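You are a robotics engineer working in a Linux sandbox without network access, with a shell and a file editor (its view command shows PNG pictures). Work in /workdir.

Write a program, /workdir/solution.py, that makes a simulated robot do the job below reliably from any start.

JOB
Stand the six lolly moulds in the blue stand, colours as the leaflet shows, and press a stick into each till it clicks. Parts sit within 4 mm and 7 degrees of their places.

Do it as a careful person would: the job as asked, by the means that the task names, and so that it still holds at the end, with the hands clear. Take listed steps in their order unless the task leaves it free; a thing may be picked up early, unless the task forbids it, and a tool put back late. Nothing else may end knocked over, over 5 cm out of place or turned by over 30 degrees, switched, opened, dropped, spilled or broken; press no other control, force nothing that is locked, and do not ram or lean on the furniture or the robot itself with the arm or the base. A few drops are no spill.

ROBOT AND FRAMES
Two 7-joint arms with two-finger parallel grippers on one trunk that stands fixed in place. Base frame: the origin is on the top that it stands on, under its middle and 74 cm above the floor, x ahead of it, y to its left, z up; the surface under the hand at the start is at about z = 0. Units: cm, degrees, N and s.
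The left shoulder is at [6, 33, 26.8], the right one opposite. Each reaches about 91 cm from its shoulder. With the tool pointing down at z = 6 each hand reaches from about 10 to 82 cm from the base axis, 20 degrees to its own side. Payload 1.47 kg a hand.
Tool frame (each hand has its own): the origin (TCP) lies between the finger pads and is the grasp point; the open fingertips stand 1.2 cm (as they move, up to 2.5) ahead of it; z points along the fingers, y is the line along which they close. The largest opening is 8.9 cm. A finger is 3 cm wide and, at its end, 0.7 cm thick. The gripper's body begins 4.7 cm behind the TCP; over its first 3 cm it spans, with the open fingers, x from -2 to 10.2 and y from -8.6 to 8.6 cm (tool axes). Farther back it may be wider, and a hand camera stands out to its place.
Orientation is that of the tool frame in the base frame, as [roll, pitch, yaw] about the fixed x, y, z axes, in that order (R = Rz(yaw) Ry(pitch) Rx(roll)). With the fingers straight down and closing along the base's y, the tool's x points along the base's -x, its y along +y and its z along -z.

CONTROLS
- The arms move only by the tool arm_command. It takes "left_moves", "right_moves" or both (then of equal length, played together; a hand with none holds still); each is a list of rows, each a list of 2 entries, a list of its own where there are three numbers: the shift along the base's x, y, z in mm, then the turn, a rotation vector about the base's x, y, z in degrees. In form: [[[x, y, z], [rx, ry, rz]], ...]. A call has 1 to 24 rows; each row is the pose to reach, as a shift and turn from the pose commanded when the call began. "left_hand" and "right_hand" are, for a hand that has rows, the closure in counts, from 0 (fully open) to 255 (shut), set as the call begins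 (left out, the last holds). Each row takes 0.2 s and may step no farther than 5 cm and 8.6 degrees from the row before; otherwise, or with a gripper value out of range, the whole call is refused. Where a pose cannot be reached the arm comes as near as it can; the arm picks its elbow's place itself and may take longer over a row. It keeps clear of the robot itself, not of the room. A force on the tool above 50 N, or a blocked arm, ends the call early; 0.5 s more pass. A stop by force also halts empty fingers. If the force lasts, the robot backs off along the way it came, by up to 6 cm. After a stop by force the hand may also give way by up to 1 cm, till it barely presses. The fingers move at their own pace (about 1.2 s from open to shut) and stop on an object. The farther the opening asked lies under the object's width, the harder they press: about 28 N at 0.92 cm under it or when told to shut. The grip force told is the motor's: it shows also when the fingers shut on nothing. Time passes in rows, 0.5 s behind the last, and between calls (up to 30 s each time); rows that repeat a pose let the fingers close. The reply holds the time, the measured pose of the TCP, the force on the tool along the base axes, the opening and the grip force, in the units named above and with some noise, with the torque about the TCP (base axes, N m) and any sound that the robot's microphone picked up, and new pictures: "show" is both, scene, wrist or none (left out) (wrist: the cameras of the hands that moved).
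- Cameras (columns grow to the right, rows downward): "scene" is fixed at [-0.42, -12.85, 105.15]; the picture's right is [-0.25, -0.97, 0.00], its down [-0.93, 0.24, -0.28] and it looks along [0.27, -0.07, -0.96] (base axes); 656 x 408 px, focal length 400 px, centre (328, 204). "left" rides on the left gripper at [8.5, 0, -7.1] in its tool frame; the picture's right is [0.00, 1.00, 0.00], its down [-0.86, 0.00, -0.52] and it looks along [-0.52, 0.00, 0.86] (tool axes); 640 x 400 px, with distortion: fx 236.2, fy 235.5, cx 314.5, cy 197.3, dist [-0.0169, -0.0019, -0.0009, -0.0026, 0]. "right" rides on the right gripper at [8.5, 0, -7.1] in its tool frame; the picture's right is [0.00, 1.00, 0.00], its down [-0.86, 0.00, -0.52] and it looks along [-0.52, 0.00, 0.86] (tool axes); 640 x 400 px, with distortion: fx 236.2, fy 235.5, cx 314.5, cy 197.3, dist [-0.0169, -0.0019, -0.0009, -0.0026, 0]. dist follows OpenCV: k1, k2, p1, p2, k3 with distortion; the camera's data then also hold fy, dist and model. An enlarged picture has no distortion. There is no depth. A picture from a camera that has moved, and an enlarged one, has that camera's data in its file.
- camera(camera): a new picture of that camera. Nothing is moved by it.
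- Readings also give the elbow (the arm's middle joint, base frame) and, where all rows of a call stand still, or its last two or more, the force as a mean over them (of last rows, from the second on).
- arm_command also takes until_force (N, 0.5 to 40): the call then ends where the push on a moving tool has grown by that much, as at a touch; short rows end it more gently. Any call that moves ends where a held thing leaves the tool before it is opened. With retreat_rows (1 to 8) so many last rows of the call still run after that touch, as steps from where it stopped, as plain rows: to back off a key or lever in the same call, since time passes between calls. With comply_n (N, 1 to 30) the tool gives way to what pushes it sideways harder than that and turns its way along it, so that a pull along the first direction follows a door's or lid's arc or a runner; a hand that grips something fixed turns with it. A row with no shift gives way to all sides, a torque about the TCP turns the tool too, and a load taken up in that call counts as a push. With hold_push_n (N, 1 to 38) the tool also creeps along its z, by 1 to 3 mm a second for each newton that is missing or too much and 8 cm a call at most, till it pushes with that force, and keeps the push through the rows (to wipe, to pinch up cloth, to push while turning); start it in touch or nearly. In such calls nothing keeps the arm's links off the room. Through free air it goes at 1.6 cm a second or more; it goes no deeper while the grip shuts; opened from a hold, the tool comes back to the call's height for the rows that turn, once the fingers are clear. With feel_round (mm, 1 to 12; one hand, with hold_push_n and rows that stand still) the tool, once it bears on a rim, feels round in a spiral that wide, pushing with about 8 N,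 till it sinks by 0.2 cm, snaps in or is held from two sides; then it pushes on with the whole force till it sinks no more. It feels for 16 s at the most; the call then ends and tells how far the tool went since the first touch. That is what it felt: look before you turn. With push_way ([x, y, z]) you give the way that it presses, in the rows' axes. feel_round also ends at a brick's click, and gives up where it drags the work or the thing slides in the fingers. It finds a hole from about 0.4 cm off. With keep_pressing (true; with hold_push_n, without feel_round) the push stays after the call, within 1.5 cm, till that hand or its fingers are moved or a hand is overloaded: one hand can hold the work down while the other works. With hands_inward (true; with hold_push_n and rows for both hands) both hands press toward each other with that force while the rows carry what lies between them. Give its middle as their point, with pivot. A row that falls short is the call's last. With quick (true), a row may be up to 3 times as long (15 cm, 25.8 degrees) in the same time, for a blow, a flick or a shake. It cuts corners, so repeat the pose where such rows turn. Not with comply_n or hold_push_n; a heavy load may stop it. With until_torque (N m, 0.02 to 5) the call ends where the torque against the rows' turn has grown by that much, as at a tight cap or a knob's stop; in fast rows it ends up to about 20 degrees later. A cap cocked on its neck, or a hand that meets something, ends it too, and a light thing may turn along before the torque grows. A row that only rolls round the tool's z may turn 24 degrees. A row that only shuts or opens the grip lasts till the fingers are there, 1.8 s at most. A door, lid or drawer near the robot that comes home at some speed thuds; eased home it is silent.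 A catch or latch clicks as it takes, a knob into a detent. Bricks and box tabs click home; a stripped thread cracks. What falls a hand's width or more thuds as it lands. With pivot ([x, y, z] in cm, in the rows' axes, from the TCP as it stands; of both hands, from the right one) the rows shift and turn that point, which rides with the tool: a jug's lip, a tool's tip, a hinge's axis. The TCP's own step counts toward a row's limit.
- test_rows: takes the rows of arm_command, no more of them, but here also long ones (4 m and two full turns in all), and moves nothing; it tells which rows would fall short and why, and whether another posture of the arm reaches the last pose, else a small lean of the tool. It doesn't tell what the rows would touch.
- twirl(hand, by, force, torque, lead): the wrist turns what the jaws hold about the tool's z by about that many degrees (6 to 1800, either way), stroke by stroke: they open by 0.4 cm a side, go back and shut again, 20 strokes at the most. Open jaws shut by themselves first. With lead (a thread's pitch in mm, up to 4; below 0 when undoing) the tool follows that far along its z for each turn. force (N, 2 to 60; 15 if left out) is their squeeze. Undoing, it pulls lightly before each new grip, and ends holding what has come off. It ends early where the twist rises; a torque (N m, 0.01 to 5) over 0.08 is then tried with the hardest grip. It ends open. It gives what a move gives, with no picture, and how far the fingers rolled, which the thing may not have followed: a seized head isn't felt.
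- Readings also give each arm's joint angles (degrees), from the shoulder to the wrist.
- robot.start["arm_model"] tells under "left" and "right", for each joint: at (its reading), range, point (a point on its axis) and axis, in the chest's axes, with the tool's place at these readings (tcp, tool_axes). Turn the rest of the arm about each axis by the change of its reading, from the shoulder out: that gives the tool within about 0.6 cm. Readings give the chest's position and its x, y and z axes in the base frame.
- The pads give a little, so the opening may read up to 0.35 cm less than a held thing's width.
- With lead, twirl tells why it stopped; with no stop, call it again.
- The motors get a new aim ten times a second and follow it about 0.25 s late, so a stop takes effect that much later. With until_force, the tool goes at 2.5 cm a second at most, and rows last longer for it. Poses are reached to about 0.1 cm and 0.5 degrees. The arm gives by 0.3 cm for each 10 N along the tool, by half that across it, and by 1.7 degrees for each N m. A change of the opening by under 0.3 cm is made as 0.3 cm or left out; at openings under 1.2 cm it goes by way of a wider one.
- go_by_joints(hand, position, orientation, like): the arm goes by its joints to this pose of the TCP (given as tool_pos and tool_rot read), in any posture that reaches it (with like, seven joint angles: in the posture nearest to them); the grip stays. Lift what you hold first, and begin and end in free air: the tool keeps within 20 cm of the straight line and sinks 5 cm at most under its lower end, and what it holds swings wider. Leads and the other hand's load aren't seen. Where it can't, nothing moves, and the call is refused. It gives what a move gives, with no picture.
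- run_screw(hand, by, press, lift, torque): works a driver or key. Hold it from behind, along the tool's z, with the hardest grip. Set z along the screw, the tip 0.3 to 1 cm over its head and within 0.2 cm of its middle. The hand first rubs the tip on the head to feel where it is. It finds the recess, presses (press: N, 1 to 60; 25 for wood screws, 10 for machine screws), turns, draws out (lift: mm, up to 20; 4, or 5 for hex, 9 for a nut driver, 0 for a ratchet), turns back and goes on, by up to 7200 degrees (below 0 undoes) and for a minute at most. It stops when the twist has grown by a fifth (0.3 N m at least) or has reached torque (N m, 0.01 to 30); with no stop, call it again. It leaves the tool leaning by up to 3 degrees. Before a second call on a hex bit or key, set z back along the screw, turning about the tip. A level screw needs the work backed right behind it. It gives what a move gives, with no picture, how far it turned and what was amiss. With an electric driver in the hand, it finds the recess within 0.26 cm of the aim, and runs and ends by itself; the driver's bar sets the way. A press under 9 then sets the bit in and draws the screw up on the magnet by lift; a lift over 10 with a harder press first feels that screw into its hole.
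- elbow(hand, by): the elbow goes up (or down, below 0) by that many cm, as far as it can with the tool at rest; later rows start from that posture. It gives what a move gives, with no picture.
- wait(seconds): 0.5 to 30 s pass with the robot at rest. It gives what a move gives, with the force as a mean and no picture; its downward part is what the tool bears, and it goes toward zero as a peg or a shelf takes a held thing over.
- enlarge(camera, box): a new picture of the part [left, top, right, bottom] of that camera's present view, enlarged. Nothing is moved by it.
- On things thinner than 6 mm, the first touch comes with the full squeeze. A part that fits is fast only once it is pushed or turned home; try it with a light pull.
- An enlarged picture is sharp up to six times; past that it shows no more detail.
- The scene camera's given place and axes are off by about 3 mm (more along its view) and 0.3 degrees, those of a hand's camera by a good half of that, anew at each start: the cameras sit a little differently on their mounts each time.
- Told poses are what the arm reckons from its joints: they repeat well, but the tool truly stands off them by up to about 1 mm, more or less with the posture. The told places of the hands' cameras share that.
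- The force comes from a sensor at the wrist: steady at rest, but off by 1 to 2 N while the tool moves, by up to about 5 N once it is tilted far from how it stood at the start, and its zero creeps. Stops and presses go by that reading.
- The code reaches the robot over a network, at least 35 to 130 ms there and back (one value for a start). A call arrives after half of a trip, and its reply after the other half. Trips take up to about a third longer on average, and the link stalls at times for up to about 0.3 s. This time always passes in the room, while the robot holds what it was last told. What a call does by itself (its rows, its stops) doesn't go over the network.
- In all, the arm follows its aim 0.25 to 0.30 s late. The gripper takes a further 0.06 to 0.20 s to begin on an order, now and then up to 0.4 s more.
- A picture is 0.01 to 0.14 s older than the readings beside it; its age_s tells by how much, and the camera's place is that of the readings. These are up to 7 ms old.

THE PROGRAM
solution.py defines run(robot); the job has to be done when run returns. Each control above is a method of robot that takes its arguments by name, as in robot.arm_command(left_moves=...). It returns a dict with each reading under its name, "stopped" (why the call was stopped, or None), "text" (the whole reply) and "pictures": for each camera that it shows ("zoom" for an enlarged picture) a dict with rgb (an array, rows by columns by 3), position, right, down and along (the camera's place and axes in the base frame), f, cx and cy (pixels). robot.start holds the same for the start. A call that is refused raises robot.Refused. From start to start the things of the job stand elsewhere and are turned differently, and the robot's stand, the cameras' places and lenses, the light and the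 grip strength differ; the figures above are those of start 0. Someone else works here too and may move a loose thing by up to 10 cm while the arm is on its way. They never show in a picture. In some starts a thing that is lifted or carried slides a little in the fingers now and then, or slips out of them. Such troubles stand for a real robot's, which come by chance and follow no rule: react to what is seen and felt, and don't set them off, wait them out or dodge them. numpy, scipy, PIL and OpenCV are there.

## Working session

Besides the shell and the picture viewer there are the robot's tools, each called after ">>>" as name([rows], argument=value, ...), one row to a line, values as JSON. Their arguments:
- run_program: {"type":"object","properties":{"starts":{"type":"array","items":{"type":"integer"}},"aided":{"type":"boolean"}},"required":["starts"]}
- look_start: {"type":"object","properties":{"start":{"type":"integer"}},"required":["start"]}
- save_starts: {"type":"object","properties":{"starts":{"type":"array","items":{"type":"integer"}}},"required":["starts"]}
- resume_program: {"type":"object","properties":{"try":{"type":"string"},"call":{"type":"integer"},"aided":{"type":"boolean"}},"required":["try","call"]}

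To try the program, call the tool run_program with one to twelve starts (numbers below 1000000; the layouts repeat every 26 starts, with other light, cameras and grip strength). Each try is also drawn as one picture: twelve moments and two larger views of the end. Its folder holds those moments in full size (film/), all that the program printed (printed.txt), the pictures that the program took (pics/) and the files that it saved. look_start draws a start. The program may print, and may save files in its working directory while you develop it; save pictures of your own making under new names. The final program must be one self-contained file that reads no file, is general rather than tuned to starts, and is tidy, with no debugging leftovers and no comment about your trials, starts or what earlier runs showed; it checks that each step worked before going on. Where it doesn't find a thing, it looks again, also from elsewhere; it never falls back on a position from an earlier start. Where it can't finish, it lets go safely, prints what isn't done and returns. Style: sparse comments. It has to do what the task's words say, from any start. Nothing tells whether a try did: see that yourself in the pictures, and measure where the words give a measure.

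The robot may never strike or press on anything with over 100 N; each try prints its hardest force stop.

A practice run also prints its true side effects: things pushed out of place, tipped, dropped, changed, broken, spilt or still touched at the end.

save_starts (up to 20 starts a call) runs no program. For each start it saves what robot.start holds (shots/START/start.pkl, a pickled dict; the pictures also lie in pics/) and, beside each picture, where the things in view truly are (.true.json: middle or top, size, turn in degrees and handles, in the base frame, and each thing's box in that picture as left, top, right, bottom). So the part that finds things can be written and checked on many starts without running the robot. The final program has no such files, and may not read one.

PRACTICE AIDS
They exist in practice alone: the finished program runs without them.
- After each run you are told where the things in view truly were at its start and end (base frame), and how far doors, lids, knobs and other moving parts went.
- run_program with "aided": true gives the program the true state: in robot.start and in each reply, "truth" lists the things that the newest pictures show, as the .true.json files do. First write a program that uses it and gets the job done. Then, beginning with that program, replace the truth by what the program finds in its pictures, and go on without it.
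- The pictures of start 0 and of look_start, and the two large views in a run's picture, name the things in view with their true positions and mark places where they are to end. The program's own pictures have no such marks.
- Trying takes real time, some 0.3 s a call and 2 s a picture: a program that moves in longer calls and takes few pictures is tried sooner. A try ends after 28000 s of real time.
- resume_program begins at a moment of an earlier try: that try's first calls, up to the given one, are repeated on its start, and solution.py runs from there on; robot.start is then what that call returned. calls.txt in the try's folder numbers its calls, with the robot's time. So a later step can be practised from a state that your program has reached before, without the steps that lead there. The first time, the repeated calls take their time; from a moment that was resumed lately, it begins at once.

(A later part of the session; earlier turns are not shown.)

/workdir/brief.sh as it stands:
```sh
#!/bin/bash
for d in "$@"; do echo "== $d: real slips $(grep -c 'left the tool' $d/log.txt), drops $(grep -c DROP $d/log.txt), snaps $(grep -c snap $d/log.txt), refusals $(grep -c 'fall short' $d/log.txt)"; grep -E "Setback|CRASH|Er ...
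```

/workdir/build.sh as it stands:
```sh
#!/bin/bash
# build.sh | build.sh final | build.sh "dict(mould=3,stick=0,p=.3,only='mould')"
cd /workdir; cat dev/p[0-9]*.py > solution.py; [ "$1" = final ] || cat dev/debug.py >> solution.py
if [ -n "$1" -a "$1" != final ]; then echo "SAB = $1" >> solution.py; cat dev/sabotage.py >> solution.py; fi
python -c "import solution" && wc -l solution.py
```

>>> run_program(starts=[116,233,237,201,210,250,226,245,235,292,274,222])

```text
start 116: the program ran to its end; ended at 1169 s after 601 calls; force stops 0; side effects: none; picture: runs/035_start116/film.png
truly, at the start (base frame, cm): lolly stand middle [35.9, -28.3, 1.8], turned -13.0 degrees; carrot lolly mould middle [42.4, 0.1, 4.5], turned 20.0 degrees; mango lolly mould middle [43.7, -10.4, 4.5], turned 134.0 degrees; berry lolly mould middle [43.6, 8.8, 4.5], turned 171.0 degrees; carrot lolly mould middle [19.5, -4.2, 4.0], turned 18.0 degrees; mango lolly mould middle [28.1, 4.0, 4.5], turned 82.0 degrees; berry lolly mould middle [31.5, -9.0, 4.5], turned 114.0 degrees; lolly stick middle [40.7, -48.0, 6.0], turned -91.0 degrees; lolly stick middle [36.9, -53.7, 2.6], turned 106.0 degrees; lolly stick middle [40.5, -63.0, 6.0], turned -91.0 degrees; lolly stick middle [22.0, -48.6, 2.1], turned -64.0 degrees; lolly stick middle [26.6, -62.2, 2.9], turned 148.0 degrees; lolly stick middle [34.7, -62.6, 2.6], turned -31.0 degrees; white mould tray middle [37.0, -0.8, 0.7], turned -92.0 degrees; smoothie lollies leaflet middle [61.6, -26.9, 13.3], turned -93.0 degrees; white stick tray middle [35.6, -55.4, 3.1], turned -91.0 degrees
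truly, at the end (base frame, cm): lolly stand middle [35.9, -28.3, 1.8], turned -13.0 degrees; carrot lolly mould middle [28.1, -30.1, 4.8], turned -13.0 degrees; mango lolly mould middle [35.2, -31.8, 4.8], turned -13.0 degrees; berry lolly mould middle [42.2, -33.4, 4.8], turned 167.0 degrees; carrot lolly mould middle [29.7, -23.2, 4.8], turned -13.0 degrees; mango lolly mould middle [36.7, -24.7, 4.8], turned 167.0 degrees; berry lolly mould middle [43.8, -26.4, 4.8], turned -13.0 degrees; lolly stick middle [36.7, -24.7, 7.9], turned -12.0 degrees; lolly stick middle [43.8, -26.4, 7.9], turned 167.0 degrees; lolly stick middle [29.7, -23.2, 7.9], turned -12.0 degrees; lolly stick middle [42.2, -33.4, 7.9], turned -12.0 degrees; lolly stick middle [28.1, -30.1, 7.9], turned -12.0 degrees; lolly stick middle [35.2, -31.8, 7.9], turned -14.0 degrees; white stick tray middle [35.6, -55.4, 3.1], turned -91.0 degrees
Setback: the mould has left the hand.
Setback: the mould has left the hand.
Setback: the mould no longer lies as it did.
Setback: the stick has left the hand.
Setback: the stick has left the hand.
cpu 147 pics 103

start 233: the program ran to its end; ended at 781 s after 390 calls; force stops 0; side effects: none; picture: runs/035_start233/film.png
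truly, at the start (base frame, cm): lolly stand middle [37.7, -28.6, 1.8], turned -87.0 degrees; carrot lolly mould middle [40.0, -2.2, 4.5], turned 177.0 degrees; mango lolly mould middle [40.8, -9.0, 4.5], turned -90.0 degrees; berry lolly mould middle [40.8, 6.0, 4.5], turned -90.0 degrees; carrot lolly mould middle [30.1, -2.8, 4.5], turned -46.0 degrees; mango lolly mould middle [20.5, 5.8, 4.0], turned 17.0 degrees; berry lolly mould middle [20.1, -9.6, 4.0], turned 47.0 degrees; lolly stick middle [21.9, -49.8, 1.8], turned 62.0 degrees; lolly stick middle [40.7, -53.5, 2.6], turned -126.0 degrees; lolly stick middle [36.5, -63.9, 2.6], turned -50.0 degrees; lolly stick middle [33.4, -46.5, 2.6], turned 47.0 degrees; lolly stick middle [34.4, -57.2, 2.6], turned 10.0 degrees; lolly stick middle [26.9, -64.6, 2.6], turned 52.0 degrees; white mould tray middle [35.8, -1.5, 0.7], turned -90.0 degrees; smoothie lollies leaflet middle [61.9, -25.9, 13.3], turned -90.0 degrees
truly, at the end (base frame, cm): lolly stand middle [37.7, -28.6, 1.8], turned -87.0 degrees; carrot lolly mould middle [33.8, -21.6, 4.8], turned 93.0 degrees; mango lolly mould middle [41.4, -28.4, 4.8], turned -87.0 degrees; berry lolly mould middle [41.6, -35.5, 4.8], turned -87.0 degrees; carrot lolly mould middle [40.9, -21.2, 4.8], turned -87.0 degrees; mango lolly mould middle [34.1, -28.8, 4.8], turned 93.0 degrees; berry lolly mould middle [34.5, -36.0, 4.8], turned 93.0 degrees; lolly stick middle [41.4, -28.4, 7.9], turned 94.0 degrees; lolly stick middle [34.5, -36.0, 7.9], turned 93.0 degrees; lolly stick middle [34.1, -28.8, 7.9], turned 93.0 degrees; lolly stick middle [41.6, -35.5, 7.9], turned 93.0 degrees; lolly stick middle [33.8, -21.6, 7.9], turned 93.0 degrees; lolly stick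 middle [40.9, -21.2, 7.9], turned 93.0 degrees; white stick tray middle [35.8, -56.5, 3.1], turned -90.0 degrees
cpu 59 pics 58

start 237: the program ran to its end; ended at 793 s after 396 calls; force stops 0; side effects: none; picture: runs/035_start237/film.png
truly, at the start (base frame, cm): lolly stand middle [37.4, -27.5, 1.8], turned -7.0 degrees; carrot lolly mould middle [42.5, -0.1, 4.5], turned -94.0 degrees; mango lolly mould middle [41.9, -7.6, 4.5], turned -94.0 degrees; berry lolly mould middle [43.1, 7.4, 4.5], turned -94.0 degrees; carrot lolly mould middle [20.8, -8.1, 4.0], turned -83.0 degrees; mango lolly mould middle [29.3, -6.1, 4.5], turned -126.0 degrees; berry lolly mould middle [36.8, -0.6, 4.5], turned -76.0 degrees; lolly stick middle [19.6, -53.4, 2.1], turned -41.0 degrees; lolly stick middle [34.9, -58.8, 2.6], turned 9.0 degrees; lolly stick middle [34.6, -64.0, 3.8], turned 96.0 degrees; lolly stick middle [28.4, -49.9, 6.0], turned -86.0 degrees; lolly stick middle [29.0, -57.4, 6.0], turned -86.0 degrees; lolly stick middle [34.9, -47.4, 2.6], turned -83.0 degrees; white mould tray middle [37.6, 0.3, 0.7], turned -94.0 degrees; smoothie lollies leaflet middle [61.6, -31.7, 13.3], turned -92.0 degrees; white stick tray middle [34.0, -57.0, 3.1], turned -86.0 degrees
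truly, at the end (base frame, cm): lolly stand middle [37.4, -27.6, 1.8], turned -7.0 degrees; carrot lolly mould middle [29.8, -30.3, 4.8], turned 173.0 degrees; mango lolly mould middle [36.9, -31.1, 4.8], turned 173.0 degrees; berry lolly mould middle [44.1, -32.1, 4.8], turned -7.0 degrees; carrot lolly mould middle [30.7, -23.2, 4.8], turned -7.0 degrees; mango lolly mould middle [37.8, -24.0, 4.8], turned 173.0 degrees; berry lolly mould middle [44.9, -24.8, 4.8], turned 173.0 degrees; lolly stick middle [44.1, -32.1, 7.9], turned -7.0 degrees; lolly stick middle [36.9, -31.1, 7.9], turned -7.0 degrees; lolly stick middle [29.8, -30.3, 7.9], turned -8.0 degrees; lolly stick middle [37.8, -24.0, 7.9], turned -6.0 degrees; lolly stick middle [30.7, -23.2, 7.9], turned -8.0 degrees; lolly stick middle [44.9, -24.8, 7.9], turned -7.0 degrees; white stick tray middle [34.0, -57.0, 3.1], turned -86.0 degrees
Setback: the mould has left the hand.
cpu 57 pics 62

start 201: the program ran to its end; ended at 860 s after 427 calls; force stops 0; side effects: none; picture: runs/035_start201/film.png
truly, at the start (base frame, cm): lolly stand middle [38.9, -28.6, 1.8], turned -78.0 degrees; carrot lolly mould middle [45.2, -1.3, 4.5], turned 94.0 degrees; mango lolly mould middle [41.1, -9.0, 4.5], turned -90.0 degrees; berry lolly mould middle [44.0, 7.9, 4.5], turned -131.0 degrees; carrot lolly mould middle [34.1, -8.4, 4.5], turned 1.0 degrees; mango lolly mould middle [20.6, 0.7, 4.0], turned -155.0 degrees; berry lolly mould middle [38.0, 2.0, 4.5], turned 61.0 degrees; lolly stick middle [43.5, -48.9, 2.5], turned 151.0 degrees; lolly stick middle [37.3, -57.0, 2.6], turned -24.0 degrees; lolly stick middle [35.7, -65.7, 2.5], turned -41.0 degrees; lolly stick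 middle [22.4, -52.4, 2.1], turned -39.0 degrees; lolly stick middle [30.8, -56.5, 6.0], turned -90.0 degrees; lolly stick middle [26.7, -62.6, 2.6], turned 123.0 degrees; white mould tray middle [36.1, -1.5, 0.7], turned -90.0 degrees; smoothie lollies leaflet middle [61.1, -26.4, 13.3], turned -87.0 degrees
truly, at the end (base frame, cm): lolly stand middle [38.9, -28.9, 1.8], turned -78.0 degrees; carrot lolly mould middle [41.0, -21.1, 4.8], turned 102.0 degrees; mango lolly mould middle [42.5, -28.1, 4.8], turned -78.0 degrees; berry lolly mould middle [36.9, -36.7, 4.8], turned -78.0 degrees; carrot lolly mould middle [33.9, -22.6, 4.8], turned -78.0 degrees; mango lolly mould middle [35.4, -29.5, 4.8], turned -78.0 degrees; berry lolly mould middle [44.0, -35.2, 4.8], turned 102.0 degrees; lolly stick middle [44.0, -35.2, 7.9], turned 101.0 degrees; lolly stick middle [36.9, -36.7, 7.9], turned 102.0 degrees; lolly stick middle [35.4, -29.5, 7.9], turned 102.0 degrees; lolly stick middle [33.9, -22.6, 7.9], turned 102.0 degrees; lolly stick middle [41.0, -21.1, 7.9], turned -78.0 degrees; lolly stick middle [42.5, -28.1, 7.9], turned -78.0 degrees; white stick tray middle [35.8, -56.5, 3.1], turned -90.0 degrees
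Setback: the stick has left the hand.
cpu 74 pics 67

start 210: the program ran to its end; ended at 672 s after 336 calls; force stops 0; side effects: none; picture: runs/035_start210/film.png
truly, at the start (base frame, cm): lolly stand middle [40.6, -20.5, 1.8], turned -144.0 degrees; carrot lolly mould middle [27.7, 2.8, 4.5], turned 139.0 degrees; mango lolly mould middle [22.1, -16.2, 4.0], turned 130.0 degrees; berry lolly mould middle [19.8, 14.7, 4.5], turned -65.0 degrees; carrot lolly mould middle [15.6, 8.6, 4.5], turned -49.0 degrees; mango lolly mould middle [9.8, 2.5, 4.5], turned 66.0 degrees; berry lolly mould middle [21.3, 0.7, 4.5], turned 77.0 degrees; lolly stick middle [56.4, -27.0, 6.0], turned -45.0 degrees; lolly stick middle [57.7, -35.5, 2.6], turned -164.0 degrees; lolly stick middle [67.0, -37.6, 6.0], turned -45.0 degrees; lolly stick middle [41.6, -38.3, 2.1], turned -85.0 degrees; lolly stick middle [52.8, -41.3, 2.5], turned -106.0 degrees; lolly stick middle [60.0, -44.7, 6.0], turned -45.0 degrees; smoothie lollies leaflet middle [60.2, -0.9, 13.3], turned -42.0 degrees; white stick tray middle [58.2, -35.9, 3.1], turned -45.0 degrees; white mould tray middle [19.5, 4.5, 0.7], turned -45.0 degrees
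truly, at the end (base frame, cm): lolly stand middle [40.5, -20.4, 1.8], turned -144.0 degrees; carrot lolly mould middle [32.7, -21.7, 4.8], turned 36.0 degrees; mango lolly mould middle [38.5, -17.5, 4.8], turned 36.0 degrees; berry lolly mould middle [48.5, -19.1, 4.8], turned -144.0 degrees; carrot lolly mould middle [36.9, -27.5, 4.8], turned 35.0 degrees; mango lolly mould middle [42.7, -23.3, 4.8], turned 36.0 degrees; berry lolly mould middle [44.3, -13.3, 4.8], turned 36.0 degrees; lolly stick middle [44.3, -13.3, 7.9], turned 36.0 degrees; lolly stick middle [48.5, -19.1, 7.9], turned 36.0 degrees; lolly stick middle [32.7, -21.7, 7.9], turned 35.0 degrees; lolly stick middle [36.9, -27.5, 7.9], turned 35.0 degrees; lolly stick middle [42.7, -23.3, 7.9], turned 35.0 degrees; lolly stick middle [38.5, -17.5, 7.9], turned 35.0 degrees
cpu 49 pics 55

start 250: the program ran to its end; ended at 715 s after 378 calls; force stops 0; side effects: none; picture: runs/035_start250/film.png
truly, at the start (base frame, cm): lolly stand middle [33.9, -27.6, 1.8], turned 153.0 degrees; carrot lolly mould middle [42.4, -1.5, 4.5], turned -91.0 degrees; mango lolly mould middle [42.3, -9.0, 4.5], turned -91.0 degrees; berry lolly mould middle [44.0, 8.0, 4.5], turned 139.0 degrees; carrot lolly mould middle [37.8, -1.0, 4.5], turned -83.0 degrees; mango lolly mould middle [20.6, 1.5, 4.0], turned -42.0 degrees; berry lolly mould middle [30.3, 3.2, 4.5], turned -132.0 degrees; lolly stick middle [40.0, -49.5, 6.0], turned -95.0 degrees; lolly stick middle [39.4, -57.0, 6.0], turned -95.0 degrees; lolly stick middle [34.8, -66.3, 2.6], turned 1.0 degrees; lolly stick middle [32.1, -45.8, 3.1], turned 83.0 degrees; lolly stick middle [26.0, -50.0, 2.6], turned 63.0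 degrees; lolly stick middle [28.8, -63.6, 6.0], turned -95.0 degrees; white mould tray middle [37.4, -1.4, 0.7], turned -91.0 degrees; smoothie lollies leaflet middle [61.6, -33.2, 13.3], turned -95.0 degrees; white stick tray middle [34.4, -56.6, 3.1], turned -95.0 degrees
truly, at the end (base frame, cm): lolly stand middle [33.9, -27.6, 1.8], turned 153.0 degrees; carrot lolly mould middle [25.8, -27.6, 4.8], turned 153.0 degrees; mango lolly mould middle [32.3, -30.8, 4.8], turned -27.0 degrees; berry lolly mould middle [38.7, -34.1, 4.8], turned -27.0 degrees; carrot lolly mould middle [29.2, -21.1, 4.8], turned 153.0 degrees; mango lolly mould middle [35.7, -24.4, 4.8], turned -27.0 degrees; berry lolly mould middle [42.1, -27.6, 4.8], turned 153.0 degrees; lolly stick middle [35.7, -24.4, 7.9], turned -25.0 degrees; lolly stick middle [42.1, -27.6, 7.9], turned -27.0 degrees; lolly stick middle [25.8, -27.6, 7.9], turned -27.0 degrees; lolly stick middle [32.3, -30.8, 7.9], turned 153.0 degrees; lolly stick middle [38.7, -34.1, 7.9], turned 153.0 degrees; lolly stick middle [29.2, -21.1, 7.9], turned -27.0 degrees; white stick tray middle [34.4, -56.6, 3.1], turned -95.0 degrees
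Setback: the mould has left the hand.
cpu 61 pics 59

start 226: the program ran to its end; ended at 619 s after 321 calls; force stops 0; side effects: none; picture: runs/035_start226/film.png
truly, at the start (base frame, cm): lolly stand middle [36.4, -28.5, 1.8], turned -92.0 degrees; carrot lolly mould middle [40.6, -1.1, 4.5], turned -87.0 degrees; mango lolly mould middle [45.0, -8.4, 4.5], turned -94.0 degrees; berry lolly mould middle [40.2, 6.4, 4.5], turned -87.0 degrees; carrot lolly mould middle [33.8, 4.3, 4.5], turned -55.0 degrees; mango lolly mould middle [27.1, 3.5, 4.5], turned -137.0 degrees; berry lolly mould middle [33.7, -3.4, 4.5], turned 5.0 degrees; lolly stick middle [39.7, -47.9, 6.0], turned -88.0 degrees; lolly stick middle [39.9, -55.4, 6.0], turned -88.0 degrees; lolly stick middle [40.1, -62.9, 6.0], turned -88.0 degrees; lolly stick middle [25.2, -46.5, 2.6], turned 107.0 degrees; lolly stick middle [27.3, -53.6, 2.6], turned -169.0 degrees; lolly stick middle [23.0, -63.7, 2.8], turned -51.0 degrees; white mould tray middle [35.6, -1.4, 0.7], turned -87.0 degrees; smoothie lollies leaflet middle [62.6, -30.1, 13.3], turned -89.0 degrees; white stick tray middle [34.9, -55.5, 3.1], turned -88.0 degrees
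truly, at the end (base frame, cm): lolly stand middle [36.4, -28.5, 1.8], turned -92.0 degrees; carrot lolly mould middle [40.3, -21.4, 4.8], turned -92.0 degrees; mango lolly mould middle [40.0, -28.7, 4.8], turned -92.0 degrees; berry lolly mould middle [39.7, -35.9, 4.8], turned -92.0 degrees; carrot lolly mould middle [33.1, -21.1, 4.8], turned -92.0 degrees; mango lolly mould middle [32.9, -28.4, 4.8], turned -92.0 degrees; berry lolly mould middle [32.5, -35.6, 4.8], turned 88.0 degrees; lolly stick middle [40.0, -28.7, 7.9], turned -92.0 degrees; lolly stick middle [40.3, -21.4, 7.9], turned -92.0 degrees; lolly stick middle [39.7, -35.9, 7.9], turned -92.0 degrees; lolly stick middle [33.1, -21.1, 7.9], turned -92.0 degrees; lolly stick middle [32.5, -35.6, 7.9], turned 88.0 degrees; lolly stick middle [32.9, -28.4, 7.9], turned 88.0 degrees; white stick tray middle [34.9, -55.5, 3.1], turned -88.0 degrees
cpu 47 pics 53

start 245: the program ran to its end; ended at 801 s after 411 calls; force stops 0; side effects: none; picture: runs/035_start245/film.png
truly, at the start (base frame, cm): lolly stand middle [35.3, -30.6, 1.8], turned 6.0 degrees; carrot lolly mould middle [43.8, -1.9, 4.5], turned -84.0 degrees; mango lolly mould middle [42.0, -8.3, 4.5], turned -140.0 degrees; berry lolly mould middle [40.6, 7.1, 4.5], turned -67.0 degrees; carrot lolly mould middle [22.9, -7.9, 4.0], turned -100.0 degrees; mango lolly mould middle [20.0, 7.0, 4.0], turned 85.0 degrees; berry lolly mould middle [31.2, -1.0, 4.5], turned -92.0 degrees; lolly stick middle [38.0, -50.9, 2.6], turned -128.0 degrees; lolly stick middle [41.8, -57.4, 6.0], turned -84.0 degrees; lolly stick middle [42.5, -64.9, 6.0], turned -84.0 degrees; lolly stick middle [22.9, -50.1, 1.8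], turned 84.0 degrees; lolly stick middle [35.5, -60.7, 2.6], turned -11.0 degrees; lolly stick middle [36.3, -67.3, 2.5], turned -59.0 degrees; white mould tray middle [36.2, -1.2, 0.7], turned -92.0 degrees; white stick tray middle [36.8, -57.9, 3.1], turned -84.0 degrees; smoothie lollies leaflet middle [61.2, -25.9, 13.3], turned -87.0 degrees
truly, at the end (base frame, cm): lolly stand middle [35.3, -30.6, 1.8], turned 6.0 degrees; carrot lolly mould middle [42.8, -33.4, 4.8], turned -174.0 degrees; mango lolly mould middle [35.0, -27.0, 4.8], turned -173.0 degrees; berry lolly mould middle [27.8, -27.8, 4.8], turned 6.0 degrees; carrot lolly mould middle [42.2, -26.3, 4.8], turned -174.0 degrees; mango lolly mould middle [35.7, -34.1, 4.8], turned 5.0 degrees; berry lolly mould middle [28.6, -34.9, 4.8], turned -174.0 degrees; lolly stick middle [27.8, -27.8, 7.9], turned -175.0 degrees; lolly stick middle [42.8, -33.4, 7.9], turned 6.0 degrees; lolly stick middle [35.7, -34.1, 7.9], turned 5.0 degrees; lolly stick middle [28.6, -34.9, 7.9], turned -175.0 degrees; lolly stick middle [35.0, -27.0, 7.9], turned -174.0 degrees; lolly stick middle [42.2, -26.3, 7.9], turned -174.0 degrees; white stick tray middle [36.8, -57.9, 3.1], turned -84.0 degrees
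Setback: the stick has left the hand.
cpu 68 pics 67

start 235: the program ran to its end; ended at 735 s after 372 calls; force stops 0; side effects: none; picture: runs/035_start235/film.png
truly, at the start (base frame, cm): lolly stand middle [35.3, -30.3, 1.8], turned 28.0 degrees; carrot lolly mould middle [43.8, -1.9, 4.5], turned 92.0 degrees; mango lolly mould middle [40.4, -10.8, 4.5], turned -95.0 degrees; berry lolly mould middle [44.0, 6.1, 4.5], turned -100.0 degrees; carrot lolly mould middle [35.5, -6.8, 4.5], turned -125.0 degrees; mango lolly mould middle [37.3, 5.3, 4.5], turned -31.0 degrees; berry lolly mould middle [27.8, -3.0, 4.5], turned 42.0 degrees; lolly stick middle [42.1, -46.2, 2.6], turned -164.0 degrees; lolly stick middle [29.5, -67.0, 2.6], turned 14.0 degrees; lolly stick middle [37.5, -63.6, 2.6], turned -49.0 degrees; lolly stick middle [33.6, -48.0, 2.6], turned 45.0 degrees; lolly stick middle [30.8, -56.5, 6.0], turned -90.0 degrees; lolly stick middle [22.7, -46.5, 2.1], turned -116.0 degrees; white mould tray middle [36.0, -2.9, 0.7], turned -95.0 degrees; smoothie lollies leaflet middle [60.9, -29.0, 13.3], turned -92.0 degrees
truly, at the end (base frame, cm): lolly stand middle [35.3, -30.3, 1.8], turned 28.0 degrees; carrot lolly mould middle [43.5, -30.1, 4.8], turned 28.0 degrees; mango lolly mould middle [33.7, -27.1, 4.8], turned -151.0 degrees; berry lolly mould middle [27.3, -30.6, 4.8], turned -152.0 degrees; carrot lolly mould middle [40.0, -23.7, 4.8], turned -152.0 degrees; mango lolly mould middle [37.1, -33.5, 4.8], turned 28.0 degrees; berry lolly mould middle [30.7, -36.9, 4.8], turned 28.0 degrees; lolly stick middle [37.1, -33.5, 7.9], turned 28.0 degrees; lolly stick middle [30.7, -36.9, 7.9], turned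 27.0 degrees; lolly stick middle [33.7, -27.1, 7.9], turned -151.0 degrees; lolly stick middle [27.3, -30.6, 7.9], turned 28.0 degrees; lolly stick middle [43.4, -30.1, 7.9], turned 28.0 degrees; lolly stick middle [40.0, -23.7, 7.9], turned -152.0 degrees; white stick tray middle [35.8, -56.3, 3.1], turned -90.0 degrees
cpu 54 pics 57

start 292: the program ran to its end; ended at 870 s after 458 calls; force stops 0; side effects: none; picture: runs/035_start292/film.png
truly, at the start (base frame, cm): lolly stand middle [36.9, -30.1, 1.8], turned -91.0 degrees; carrot lolly mould middle [26.5, -18.0, 4.0], turned 90.0 degrees; mango lolly mould middle [40.3, -1.0, 4.5], turned -175.0 degrees; berry lolly mould middle [40.0, 6.8, 4.5], turned -67.0 degrees; carrot lolly mould middle [22.5, 3.3, 4.0], turned -122.0 degrees; mango lolly mould middle [32.7, -1.0, 4.5], turned 42.0 degrees; berry lolly mould middle [27.9, -7.2, 4.5], turned 178.0 degrees; lolly stick middle [41.4, -49.3, 6.0], turned -93.0 degrees; lolly stick middle [35.6, -57.6, 2.6], turned -32.0 degrees; lolly stick middle [40.6, -64.3, 6.0], turned -93.0 degrees; lolly stick middle [23.8, -47.8, 1.8], turned 85.0 degrees; lolly stick middle [34.0, -51.1, 2.6], turned -11.0 degrees; lolly stick middle [26.3, -62.2, 2.8], turned -83.0 degrees; white mould tray middle [35.8, -1.5, 0.7], turned -90.0 degrees; smoothie lollies leaflet middle [61.1, -25.7, 13.3], turned -89.0 degrees; white stick tray middle [36.0, -56.5, 3.1], turned -93.0 degrees
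truly, at the end (base frame, cm): lolly stand middle [36.9, -30.2, 1.8], turned -91.0 degrees; carrot lolly mould middle [33.4, -23.0, 4.8], turned 89.0 degrees; mango lolly mould middle [40.5, -30.3, 4.8], turned -91.0 degrees; berry lolly mould middle [40.4, -37.5, 4.8], turned -91.0 degrees; carrot lolly mould middle [40.6, -23.1, 4.8], turned -91.0 degrees; mango lolly mould middle [33.3, -30.2, 4.8], turned 89.0 degrees; berry lolly mould middle [33.1, -37.4, 4.8], turned 89.0 degrees; lolly stick middle [40.6, -23.1, 7.9], turned -91.0 degrees; lolly stick middle [33.3, -30.2, 7.9], turned 88.0 degrees; lolly stick middle [40.5, -30.3, 7.9], turned -90.0 degrees; lolly stick middle [33.4, -23.0, 7.9], turned 90.0 degrees; lolly stick middle [33.1, -37.4, 7.9], turned -91.0 degrees; lolly stick middle [40.4, -37.5, 7.9], turned 89.0 degrees; white stick tray middle [36.0, -56.5, 3.1], turned -93.0 degrees
Setback: the stick has left the hand.
cpu 73 pics 74

start 274: the program ran to its end; ended at 679 s after 335 calls; force stops 0; side effects: none; picture: runs/035_start274/film.png
truly, at the start (base frame, cm): lolly stand middle [25.1, -28.9, 1.8], turned -85.0 degrees; carrot lolly mould middle [31.2, -2.2, 4.5], turned -93.0 degrees; mango lolly mould middle [31.4, -8.2, 4.5], turned -20.0 degrees; berry lolly mould middle [33.1, 3.1, 4.5], turned 173.0 degrees; carrot lolly mould middle [20.7, -9.1, 4.5], turned -93.0 degrees; mango lolly mould middle [24.4, 5.1, 4.5], turned 138.0 degrees; lolly stick middle [13.0, -48.1, 2.1], turned -105.0 degrees; lolly stick middle [31.1, -49.1, 6.0], turned 83.0 degrees; lolly stick middle [34.6, -61.9, 2.6], turned 172.0 degrees; lolly stick middle [21.0, -49.7, 6.0], turned -87.0 degrees; lolly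 stick middle [21.3, -57.2, 6.0], turned -87.0 degrees; lolly stick middle [21.7, -64.7, 6.0], turned -87.0 degrees; smoothie lollies leaflet middle [50.8, -25.2, 13.3], turned -87.0 degrees; white mould tray middle [26.2, -1.9, 0.7], turned -93.0 degrees; white stick tray middle [26.3, -56.9, 3.1], turned -87.0 degrees
truly, at the end (base frame, cm): lolly stand middle [25.1, -28.9, 1.8], turned -86.0 degrees; carrot lolly mould middle [28.2, -21.5, 4.8], turned -85.0 degrees; mango lolly mould middle [28.7, -28.7, 4.8], turned -86.0 degrees; berry lolly mould middle [29.3, -35.8, 4.8], turned 95.0 degrees; carrot lolly mould middle [21.0, -22.0, 4.8], turned -86.0 degrees; mango lolly mould middle [21.6, -29.1, 4.8], turned 94.0 degrees; berry lolly mould middle [22.1, -36.4, 4.8], turned 94.0 degrees; lolly stick middle [22.1, -36.4, 7.9], turned -86.0 degrees; lolly stick middle [28.7, -28.7, 7.9], turned 93.0 degrees; lolly stick middle [21.6, -29.1, 7.9], turned -86.0 degrees; lolly stick middle [21.0, -22.0, 7.9], turned 93.0 degrees; lolly stick middle [29.3, -35.8, 7.9], turned -85.0 degrees; lolly stick middle [28.2, -21.5, 7.9], turned -85.0 degrees; white stick tray middle [26.3, -56.9, 3.1], turned -87.0 degrees
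cpu 50 pics 54

start 222: the program ran to its end; ended at 661 s after 335 calls; force stops 0; side effects: none; picture: runs/035_start222/film.png
truly, at the start (base frame, cm): lolly stand middle [25.1, -28.9, 1.8], turned -85.0 degrees; carrot lolly mould middle [31.2, -2.2, 4.5], turned -93.0 degrees; mango lolly mould middle [31.4, -8.2, 4.5], turned -19.0 degrees; berry lolly mould middle [33.1, 3.1, 4.5], turned 174.0 degrees; carrot lolly mould middle [20.7, -9.0, 4.5], turned -93.0 degrees; mango lolly mould middle [24.4, 5.1, 4.5], turned 138.0 degrees; lolly stick middle [13.0, -48.1, 2.1], turned -105.0 degrees; lolly stick middle [31.1, -49.0, 6.0], turned 83.0 degrees; lolly stick middle [34.6, -61.9, 2.6], turned 172.0 degrees; lolly stick middle [21.0, -49.7, 6.0], turned -87.0 degrees; lolly stick middle [21.4, -57.2, 6.0], turned -87.0 degrees; lolly stick middle [21.7, -64.7, 6.0], turned -87.0 degrees; smoothie lollies leaflet middle [50.9, -25.2, 13.3], turned -87.0 degrees; white mould tray middle [26.2, -1.9, 0.7], turned -93.0 degrees; white stick tray middle [26.3, -56.9, 3.1], turned -87.0 degrees
truly, at the end (base frame, cm): lolly stand middle [25.1, -28.9, 1.8], turned -86.0 degrees; carrot lolly mould middle [21.0, -22.0, 4.8], turned -86.0 degrees; mango lolly mould middle [28.8, -28.7, 4.8], turned -86.0 degrees; berry lolly mould middle [29.3, -35.9, 4.8], turned 94.0 degrees; carrot lolly mould middle [28.2, -21.5, 4.8], turned -86.0 degrees; mango lolly mould middle [21.6, -29.1, 4.8], turned 94.0 degrees; berry lolly mould middle [22.1, -36.4, 4.8], turned 94.0 degrees; lolly stick middle [22.1, -36.4, 7.9], turned -86.0 degrees; lolly stick middle [28.8, -28.7, 7.9], turned 95.0 degrees; lolly stick middle [21.6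, -29.1, 7.9], turned -86.0 degrees; lolly stick middle [21.0, -22.0, 7.9], turned 94.0 degrees; lolly stick middle [29.3, -35.9, 7.9], turned -85.0 degrees; lolly stick middle [28.2, -21.5, 7.9], turned -85.0 degrees; white stick tray middle [26.4, -56.9, 3.1], turned -87.0 degrees
cpu 50 pics 54
```

```bash
cd /workdir && N=8 ./brief.sh runs/035_start* 2>&1 | cut -c1-220 | head -120
```

```text
== runs/035_start116: real slips 4, drops 0, snaps 6, refusals 0
      1 #197 follow mould False (43.78 -10.32 0.53 y136 t0.2)  sup 0.9 left 0.0 Mo0.52 Mo0.23
== runs/035_start201: real slips 1, drops 0, snaps 6, refusals 0
== runs/035_start210: real slips 0, drops 0, snaps 6, refusals 0
      1    #119 right uf 5 row 19 :  [] [42.6, -23.0, 9.58] [0.7, -1.2, 1.1] w 4.32
== runs/035_start222: real slips 0, drops 0, snaps 6, refusals 0
== runs/035_start226: real slips 0, drops 0, snaps 6, refusals 0
== runs/035_start233: real slips 0, drops 0, snaps 6, refusals 0
== runs/035_start235: real slips 0, drops 0, snaps 6, refusals 0
== runs/035_start237: real slips 1, drops 0, snaps 6, refusals 0
== runs/035_start245: real slips 1, drops 0, snaps 6, refusals 0
== runs/035_start250: real slips 1, drops 0, snaps 6, refusals 0
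== runs/035_start274: real slips 0, drops 0, snaps 6, refusals 0
== runs/035_start292: real slips 1, drops 0, snaps 6, refusals 0
      1 #384 PUT (34.93 0.03 13.25 y0 t179.9)
```

View /workdir/runs/035_start116/film.png

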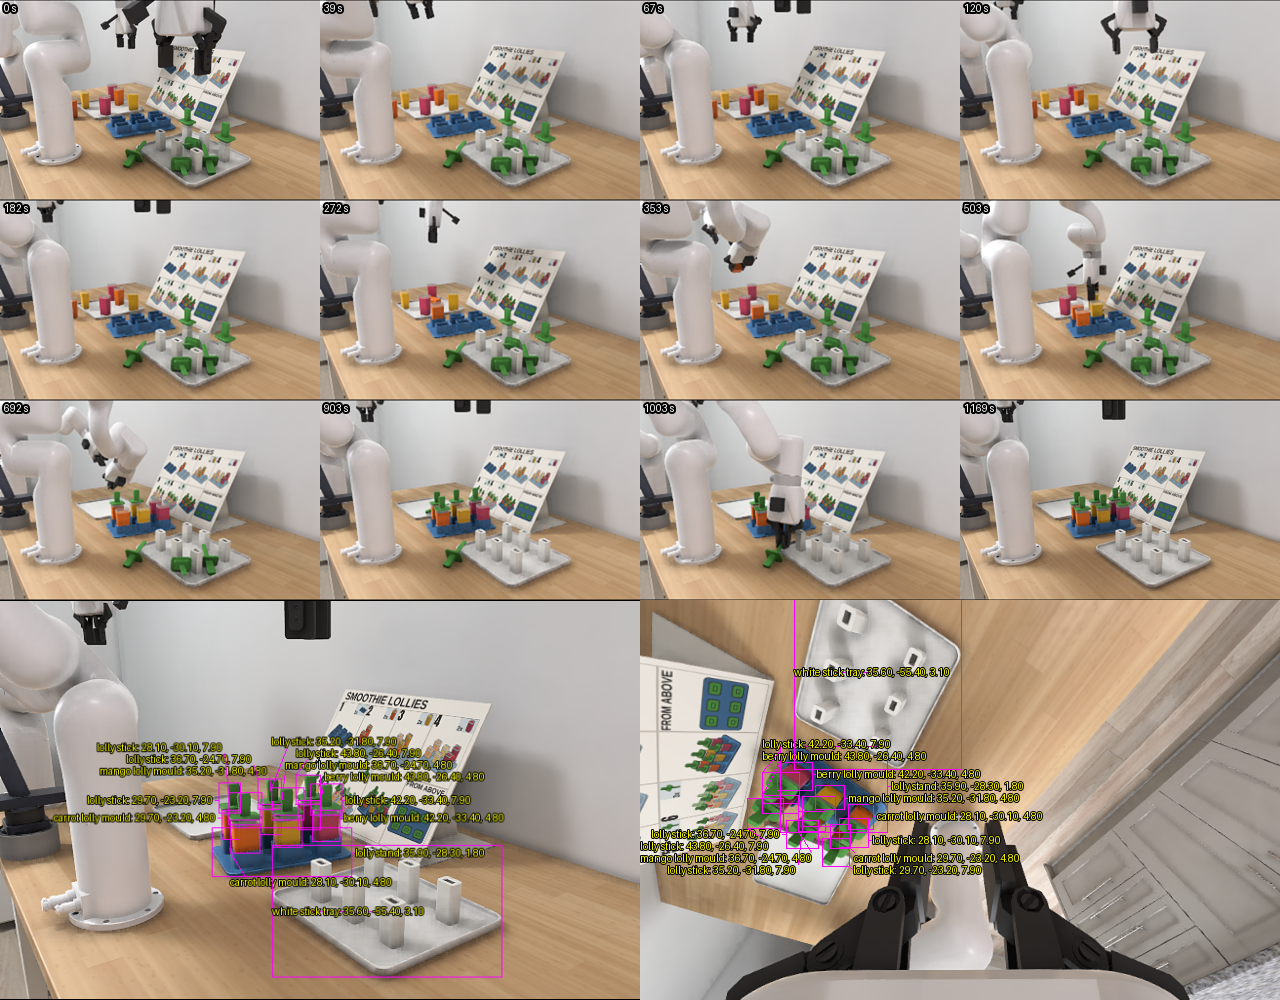

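```bash
cd /workdir && cp -r dev /tmp/dev_035 && ./build.sh final && cp solution.py /tmp/final_035.py && awk 'length>120' solution.py | wc -l && python -m pyflakes solution.py 2>&1 | head; grep -n "open(\|truth\|pickle\|import " solution.py; sed -n 1,420p solution.py
```

```text
1833 solution.py
0
python3.13: No module named pyflakes
5:import copy
6:import heapq
7:import itertools
8:import re
9:from collections import Counter
10:from contextlib import suppress
11:from dataclasses import dataclass, replace
12:from functools import cache
14:import cv2
15:import numpy as np
16:from numpy.linalg import inv, norm
17:from scipy import ndimage
18:from scipy.spatial.transform import Rotation
"""Stands six lolly moulds in the stand as the leaflet shows and clicks a stick into each.

Lengths are in cm and angles in degrees. Poses are 4x4 matrices in the base frame.
"""
import copy
import heapq
import itertools
import re
from collections import Counter
from contextlib import suppress
from dataclasses import dataclass, replace
from functools import cache

import cv2
import numpy as np
from numpy.linalg import inv, norm
from scipy import ndimage
from scipy.spatial.transform import Rotation


class Setback(Exception):
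    """A step did not work and may be tried again."""


# ---------------------------------------------------------------- geometry

def pose(axes=np.eye(3), at=(0, 0, 0)):
    m = np.eye(4)
    m[:3, :3], m[:3, 3] = axes, at
    return m


def shift(x=0.0, y=0.0, z=0.0):
    return pose(at=(x, y, z))


def turn(axis, angle):
    c, s = np.cos(np.radians(angle)), np.sin(np.radians(angle))
    i, j = {"x": (1, 2), "y": (2, 0), "z": (0, 1)}[axis]
    m = np.eye(4)
    m[i, i], m[i, j], m[j, i], m[j, j] = c, -s, s, c
    return m


def twist(step):
    return pose(Rotation.from_rotvec(step[3:]).as_matrix(), step[:3])


def apply(m, points):
    return np.asarray(points, float) @ m[:3, :3].T + m[:3, 3]


def unit(v):
    return np.asarray(v, float) / norm(v)


def frame(x, z, at=(0, 0, 0)):
    z = unit(z)
    y = unit(np.cross(z, x))
    return pose(np.column_stack([np.cross(y, z), y, z]), at)


def wrap(angle, period=360):
    return (angle + period / 2) % period - period / 2


def heading(v):
    return np.degrees(np.arctan2(v[1], v[0]))


def ray(angle):
    return turn("z", angle)[:3, 0]


def tilt(m):
    return np.degrees(np.arccos(np.clip(m[2, 2], -1, 1)))


def gap(a, b):
    return norm(a[:3, 3] - b[:3, 3])


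def angle_between(a, b):
    return np.degrees(np.arccos(np.clip((np.trace(a[:3, :3].T @ b[:3, :3]) - 1) / 2, -1, 1)))


def blend(a, b, t):
    way = Rotation.from_matrix(b[:3, :3] @ a[:3, :3].T).as_rotvec()
    return pose(Rotation.from_rotvec(way * t).as_matrix() @ a[:3, :3], a[:3, 3] + (b[:3, 3] - a[:3, 3]) * t)


def straight(start, goal, step=3.5):
    count = int(np.ceil(max(gap(start, goal) / step, angle_between(start, goal) / 7.5) - 0.02))
    return [blend(start, goal, k / count) for k in range(1, count + 1)]


def flat(x, y, yaw, z=0.0):
    return shift(x, y, z) @ turn("z", yaw)


DOWN = turn("x", 180)
HALF_TURN = turn("z", 180)


def nearer_flip(m, other):
    """The pose of a thing that looks the same after a half turn, whichever way is nearer the other."""
    return min(m, m @ HALF_TURN, key=lambda option: angle_between(option, other))


def outline(length, width, radius, z, per_corner=4):
    """A rectangle with rounded corners at height z."""
    points = []
    for k, (sx, sy) in enumerate(((1, 1), (-1, 1), (-1, -1), (1, -1))):
        for a in np.radians(90 * k + np.linspace(0, 90, per_corner)):
            points.append((sx * (length / 2 - radius) + radius * np.cos(a),
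                           sy * (width / 2 - radius) + radius * np.sin(a), z))
    return np.array(points)


def loft(*sections):
    return np.vstack([outline(*s) for s in sections])


def corners(box):
    return np.array(list(itertools.product(*np.reshape(box, (3, 2)))), float)


def lattice(box, pitch):
    axes = [np.linspace(a, b, int(np.ceil((b - a) / pitch)) + 1) for a, b in np.reshape(box, (3, 2))]
    return np.stack(np.meshgrid(*axes, indexing="ij"), -1).reshape(-1, 3)


def along_loop(loop, pitch):
    """Evenly spaced points on a closed polygon, with their directions."""
    edges = np.roll(loop, -1, 0) - loop
    lengths = np.maximum(norm(edges, axis=1), 1e-9)
    ends = np.cumsum(lengths)
    count = max(int(ends[-1] / pitch), 4)
    s = (np.arange(count) + 0.5) * ends[-1] / count
    k = np.searchsorted(ends, s)
    ways = edges[k] / lengths[k, None]
    return loop[k] + ways * (s - ends[k] + lengths[k])[:, None], ways


def cheapest(options, surcharge, priced=False):
    """Yields the options of a (cost, option) list by total cost, working out only the surcharges needed."""
    heap = [(cost, n, False, option) for n, (cost, option) in enumerate(options) if cost < np.inf]
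    heapq.heapify(heap)
    while heap:
        cost, n, complete, option = heapq.heappop(heap)
        if complete:
            yield (cost, option) if priced else option
        elif (more := surcharge(option)) < np.inf:
            heapq.heappush(heap, (cost + more, n, True, option))


# ---------------------------------------------------------------- the hand

OPEN = 8.9


def fingertip(width):
    """How far the fingertips stand ahead of the TCP at this opening."""
    return np.sqrt(5.47 ** 2 - (width / 2 - 0.9) ** 2) - 2.97


def hand_boxes(width):
    """The hand's half at y > 0, as boxes (x0, x1, y0, y1, z0, z1) in the tool frame."""
    w, t = width / 2, fingertip(width)
    elbow = 6.0 + 0.6 * w
    return np.array([
        (-1.6, 1.6, w, w + 0.72, t - 4.3, t),
        (-0.85, 0.85, w, w + 1.38, t - 4.3, t - 0.8),
        (-1.4, 1.4, w, w + 1.8, t - 5.2, t - 4.1),
        (-1.0, 1.0, w + 1.0, w + 3.2, t - 6.5, t - 4.9),
        (-1.4, 1.4, min(w, 1.8), max(w + 1.8, 3.2), -5.0, t - 4.6),
        (-1.2, 1.2, w + 2.0, elbow, -9.0, t - 5.8),
        (-2.6, 2.6, 0, 5.2, -7.0, -4.6),
        (-3.9, 3.9, 0, 5.2, -26.0, -6.0),
        (-6.2, -3.0, 0, 2.2, -14.0, -7.4),
        (3.0, 10.4, 0, 2.2, -12.0, -5.6)])


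def both_halves(boxes):
    """The corners of these boxes and of their mirror images."""
    return np.vstack([corners(box) * (1, side, 1) for box in boxes for side in (1, -1)])


def clearance(tool, boxes, cloud, limit=4.0, arriving=True):
    """How far a hand stays from these points, as it arrives along its own z or else just where it stands."""
    x, y, z = np.float32(apply(inv(tool), cloud).T)
    y = np.abs(y)
    x0, x1, y0, y1, z0, z1 = np.float32(boxes.T[..., None])
    near = (x > x0.min() - limit) & (x < x1.max() + limit) & (y < y1.max() + limit) & (z < z1.max() + limit)
    x, y, z = x[near], y[near], z[near]
    apart = np.maximum.reduce([x0 - x, x - x1, y0 - y, y - y1, z0 - 8 * arriving - z, z - z1])
    return float(apart.min(initial=limit))


# ---------------------------------------------------------------- seeing

def ramp(value, low, high):
    return np.clip((value - low) / (high - low), 0, 1)


def sample(image, uv):
    line = np.float32(uv).reshape(-1, 2)
    sheet = np.resize(line, (len(line) // 256 + 1, 256, 2))
    values = cv2.remap(image, sheet, None, cv2.INTER_LINEAR, borderMode=cv2.BORDER_REPLICATE)
    return values.reshape(-1, *image.shape[2:])[:len(line)].reshape(*uv.shape[:-1], *image.shape[2:])


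class View:
    """A picture from a hand's camera, with maps of its colours."""

    def __init__(self, picture, tool, width, gains=1.0, offset=(0, 0, 0)):
        self.source, self.tool = (picture, tool, width), tool
        self.rgb = np.float32(picture["rgb"] / gains)
        self.size = np.array(self.rgb.shape[1::-1])
        self.focal = picture["f"]
        self.centre = np.array([picture["cx"], picture["cy"]]) - 0.5
        self.eye = picture["position"] + tool[:3, :3] @ offset
        self.axes = np.column_stack([picture[k] for k in ("right", "down", "along")])
        self.fingers = Hand(tool, width, parts=7)
        log = np.log(cv2.GaussianBlur(self.rgb, (0, 0), 0.7) + 8)
        self.chroma = log[..., :2] - log[..., 1:]
        red, yellow = self.chroma[..., 0], self.chroma[..., 1]
        # Where bright light burns the red channel out, a strong yellow is redder than it looks.
        self.burnt = ramp(np.float32(picture["rgb"][..., 0]), 235, 250)
        red += self.burnt * ramp(yellow, 0.3, 0.7) * np.maximum(0.2 - red, 0)
        self.maps = {
            "green": ramp(np.minimum(-red, yellow), 0.06, 0.22),
            "blue": ramp(np.minimum(-red, -yellow), 0.04, 0.16),
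            "cool": ramp(-red, 0.1, 0.25),
            "vivid": norm(self.chroma, axis=2) * np.where(red > 0, 3, 0).astype(np.float32),
            "dark": ramp(log[..., 0], 4.7, 4.0),
            "fruit": ramp(np.maximum(red - 0.36, np.minimum(red, yellow / 2 - 0.28)), 0, 0.12),
            "pale": ramp(np.abs(red) + np.abs(yellow), 0.6, 0.1) * ramp(log[..., 1], 3.8, 4.4)}

    def moved(self, m):
        view = copy.copy(self)
        view.eye, view.axes = apply(m, self.eye), m[:3, :3] @ self.axes
        return view

    def project(self, points):
        local = (points - self.eye) @ self.axes
        return self.focal * local[..., :2] / np.maximum(local[..., 2:], 1e-3) + self.centre

    def scale(self, points):
        """Pixels per cm at these points."""
        return self.focal / np.maximum((points - self.eye) @ self.axes[:, 2], 1.0)

    def at(self, image, points):
        return sample(image, self.project(points))

    def sees(self, points, things=(), slack=0.4):
        uv = self.project(points)
        seen = ((uv > 1) & (uv < self.size - 2)).all(-1) & ((points - self.eye) @ self.axes[:, 2] > 1)
        seen[seen] = ~self.fingers.hides(self.eye, points[seen], 0.0)
        for thing in things:
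            seen[seen] = ~thing.hides(self.eye, points[seen], slack)
        return seen

    def paint(self, things):
        canvas = np.zeros(self.size[::-1], np.uint8)
        for points in (solid for thing in things for solid in thing.solids()):
            if ((points - self.eye) @ self.axes[:, 2]).min() > 0.5:
                cv2.fillConvexPoly(canvas, cv2.convexHull(np.int32(8 * self.project(points) + 4)), 1, shift=3)
        return canvas


def match(views, colour, templates, area, pitch, yaws, things=(), count=1, apart=3.0, enough=2):
    """Slides weighted point templates over the area. Returns the best (score, template's index, pose)."""
    reach = int(max(norm(p[:, :2], axis=1).max() for p, _ in templates) / pitch) + 2
    xs, ys = (np.arange(a - reach * pitch, b + reach * pitch, pitch) for a, b in np.reshape(area, (2, 2)))
    nx, ny = len(xs) - 2 * reach, len(ys) - 2 * reach
    layers = {}
    for level in {round(z / pitch) for p, _ in templates for z in p[:, 2]}:
        points = np.stack(np.meshgrid(xs, ys, level * pitch, indexing="ij"), -1).reshape(-1, 3)
        seen = np.array([v.sees(points, things) for v in views])
        value = np.array([v.at(v.maps[colour], points) for v in views])
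        mean = (value * seen).sum(0) / np.maximum(seen.sum(0), enough)
        layers[level] = np.float32(mean ** 2).reshape(len(xs), len(ys))
    found = []
    for index, (points, weights) in enumerate(templates):
        for yaw in yaws:
            score = np.zeros((nx, ny), np.float32)
            cells = np.rint(apply(turn("z", yaw), points) / pitch).astype(int) + (reach, reach, 0)
            for (i, j, level), weight in zip(cells, np.float32(weights)):
                score += weight * layers[level][i:i + nx, j:j + ny]
            for _ in range(count):
                i, j = np.unravel_index(score.argmax(), score.shape)
                found.append((float(score[i, j]), index, flat(xs[i + reach], ys[j + reach], yaw)))
                r = int(apart / pitch)
                score[max(i - r, 0):i + r + 1, max(j - r, 0):j + r + 1] = -9
    return sorted(found, key=lambda f: -f[0])


def distinct(things, count, apart, angle=180):
    """The first things of the list that differ from each other in place or in turn."""
    kept = []
    for thing in things:
        middle = thing.middle
        if not any(norm(middle - at) < apart and angle_between(nearer_flip(thing.pose, k.pose), k.pose) < angle
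                   for k, at in kept):
            kept.append((thing, middle))
            if len(kept) == count:
                break
    return [thing for thing, _ in kept]


def contrast(inside, outside):
    """A template that scores 1 where the colour fills the inside and is missing outside."""
    weights = np.r_[np.full(len(inside), 1 / len(inside)), np.full(len(outside), -1 / max(len(outside), 1))]
    return np.vstack([inside, np.reshape(outside, (-1, 3))]), weights


def edge_profiles(thing, view, things, steps):
    """Points on a thing's edges, their normals, and how clear an edge the picture shows along these."""
    contours = thing.contours(view)
    points, ways = map(np.concatenate, zip(*contours, *thing.creases(view)))
    seen = view.sees(points, [t for t in things if t is not thing or thing.loops])
    on_contour = seen[:sum(len(p) for p, _ in contours)].sum()
    points, ways = points[seen], ways[seen]
    normals = np.cross(ways, points - view.eye)
    normals /= np.maximum(norm(normals, axis=1, keepdims=True), 1e-9)
    pixel = np.maximum(1 / view.scale(points)[:, None], steps[1] - steps[0])

    def across(image, half):
        return [view.at(image, points[:, None] + normals[:, None] * (steps + d)[..., None]) for d in (-half, half)]

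    inner, outer = across(view.rgb, 0.8 * pixel)
    slope = norm(inner - outer, axis=-1)
    peaks = slope * np.pad(slope[:, 1:-1] >= np.maximum(slope[:, :-2], slope[:, 2:]), ((0, 0), (1, 1)))
    peaks /= norm(inner + outer, axis=-1) / 2 + 60
    if thing.outlined:
        inner, outer = across(view.maps[thing.outlined], 2 * pixel)
        peaks[:on_contour] *= np.clip(inner - outer, 0, 1)[:on_contour]
    return points, normals, peaks / (peaks + 0.1)


def refine(thing, views, things, spread, reaches=(0.5, 0.3, 0.2, 0.15), axes=np.eye(3)):
    """Pulls a thing's edges onto those in the pictures. Returns how well they then agree, from 0 to 1.

    The spread tells how far the pose may be off along and about the axes.
    """
    both = np.kron(np.eye(2), axes)
    prior = both @ np.diag(np.r_[spread[:3], np.radians(spread[3:])] ** -2.0) @ both.T
    dice = np.random.default_rng(0).normal(size=(500, 6)) * np.linspace(0, 1.3, 500)[:, None] ** 0.5
    moved, agreement = np.zeros(6), 0.0
    for reach in reaches:
        steps = np.linspace(-2, 2, 41) * reach
        points, normals, clear = map(np.concatenate, zip(*(edge_profiles(thing, v, things, steps) for v in views)))
        if len(points) < 12:
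            return 0.0
        centre, each = thing.pose[:3, 3], np.arange(len(points))
        rows = np.hstack([normals, np.cross(points - centre, normals)])
        tries = dice @ inv(np.linalg.cholesky(rows.T @ rows * 4 / len(points) / reach ** 2 + prior))
        blurred = ndimage.gaussian_filter1d(clear, 2.0, axis=1, mode="constant") * 5
        cells = np.clip(np.rint(tries @ rows.T * 10 / reach).astype(int) + 20, 0, 40)
        step = tries[np.argmax(blurred[each, cells].sum(1) - ((tries + moved) @ prior * (tries + moved)).sum(1))]
        for gate in reach * np.array([0.6, 0.5, 0.4, 0.4]):
            near = clear * np.exp(-0.5 * ((steps - (rows @ step)[:, None]) / gate) ** 2)
            offsets, weights = steps[near.argmax(1)], near.max(1) / 0.15 ** 2
            step = np.linalg.solve(rows.T * weights @ rows + prior, rows.T * weights @ offsets - prior @ moved)
        thing.pose = pose(at=centre) @ twist(step) @ pose(at=-centre) @ thing.pose
        moved += step
        agreement = near.max(1).mean()
    return agreement


class Evidence:
    """What speaks for and against a thing of one colour, at each pixel of some views."""

    def __init__(self, views, kind, cover):
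        self.views, self.values = views, []
        for view in views:
            value = (1 + kind.opacity) * view.maps[kind.colour] - kind.opacity
            hidden = view.paint([view.fingers, *cover]) > 0
            self.values.append(np.where(hidden, np.maximum(value, 0), value))

    def without(self, things):
        rest = copy.copy(self)
        rest.values = [np.where(cv2.dilate(view.paint(things), None) > 0, 0, value)
                       for view, value in zip(self.views, self.values)]
        return rest

    def support(self, thing):
        """The mean area in a view, in square cm, that the thing accounts for."""
        areas = []
        for view, value in zip(self.views, self.values):
            mask = view.paint([thing])
            if mask.any():
                areas.append(cv2.mean(value, mask)[0] * cv2.countNonZero(mask) / view.scale(thing.middle) ** 2)
        return sum(areas) / max(len(areas), min(len(self.views), 2))

    def left_over(self, region):
        """The largest area of the colour that any view shows in this region, thin fringes aside."""
        areas = []
        for view, value in zip(self.views, self.values):
            scale = view.scale(region.middle)
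            fringe = np.ones((int(0.4 * scale) + 1,) * 2, np.uint8)
            mask = cv2.morphologyEx(view.paint([region]) * (value > 0.5), cv2.MORPH_OPEN, fringe)
            areas.append(cv2.countNonZero(mask) / scale ** 2)
        return max(areas)


def explain(evidence, families, count, things):
    """Picks and refines up to so many guesses from these families, till they account for the colour in the views."""
    def best_beside(others, rival=None):
        rest, tried = evidence.without(others), [rival, *rival.twins()] if rival else []
        for family in families:
            free = (g for g in family if all(norm(g.middle - o.middle) > g.elbow_room for o in others))
            tried += [g for g in heapq.nlargest(5, free, key=rest.support) if rest.support(g) > g.least_support / 4]
        tried = [copy.copy(g) for g in tried]
        for guess in tried:
            guess.agreement = refine(guess, evidence.views, things + others, guess.spread, (0.6, 0.4, 0.25, 0.15))
            guess.support = rest.support(guess) * (guess.lowest > -0.7)
        best = max(tried, key=lambda g: g.support * (0.1 + g.agreement), default=None)
        return [best] if best and best.support > best.least_support else []
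```

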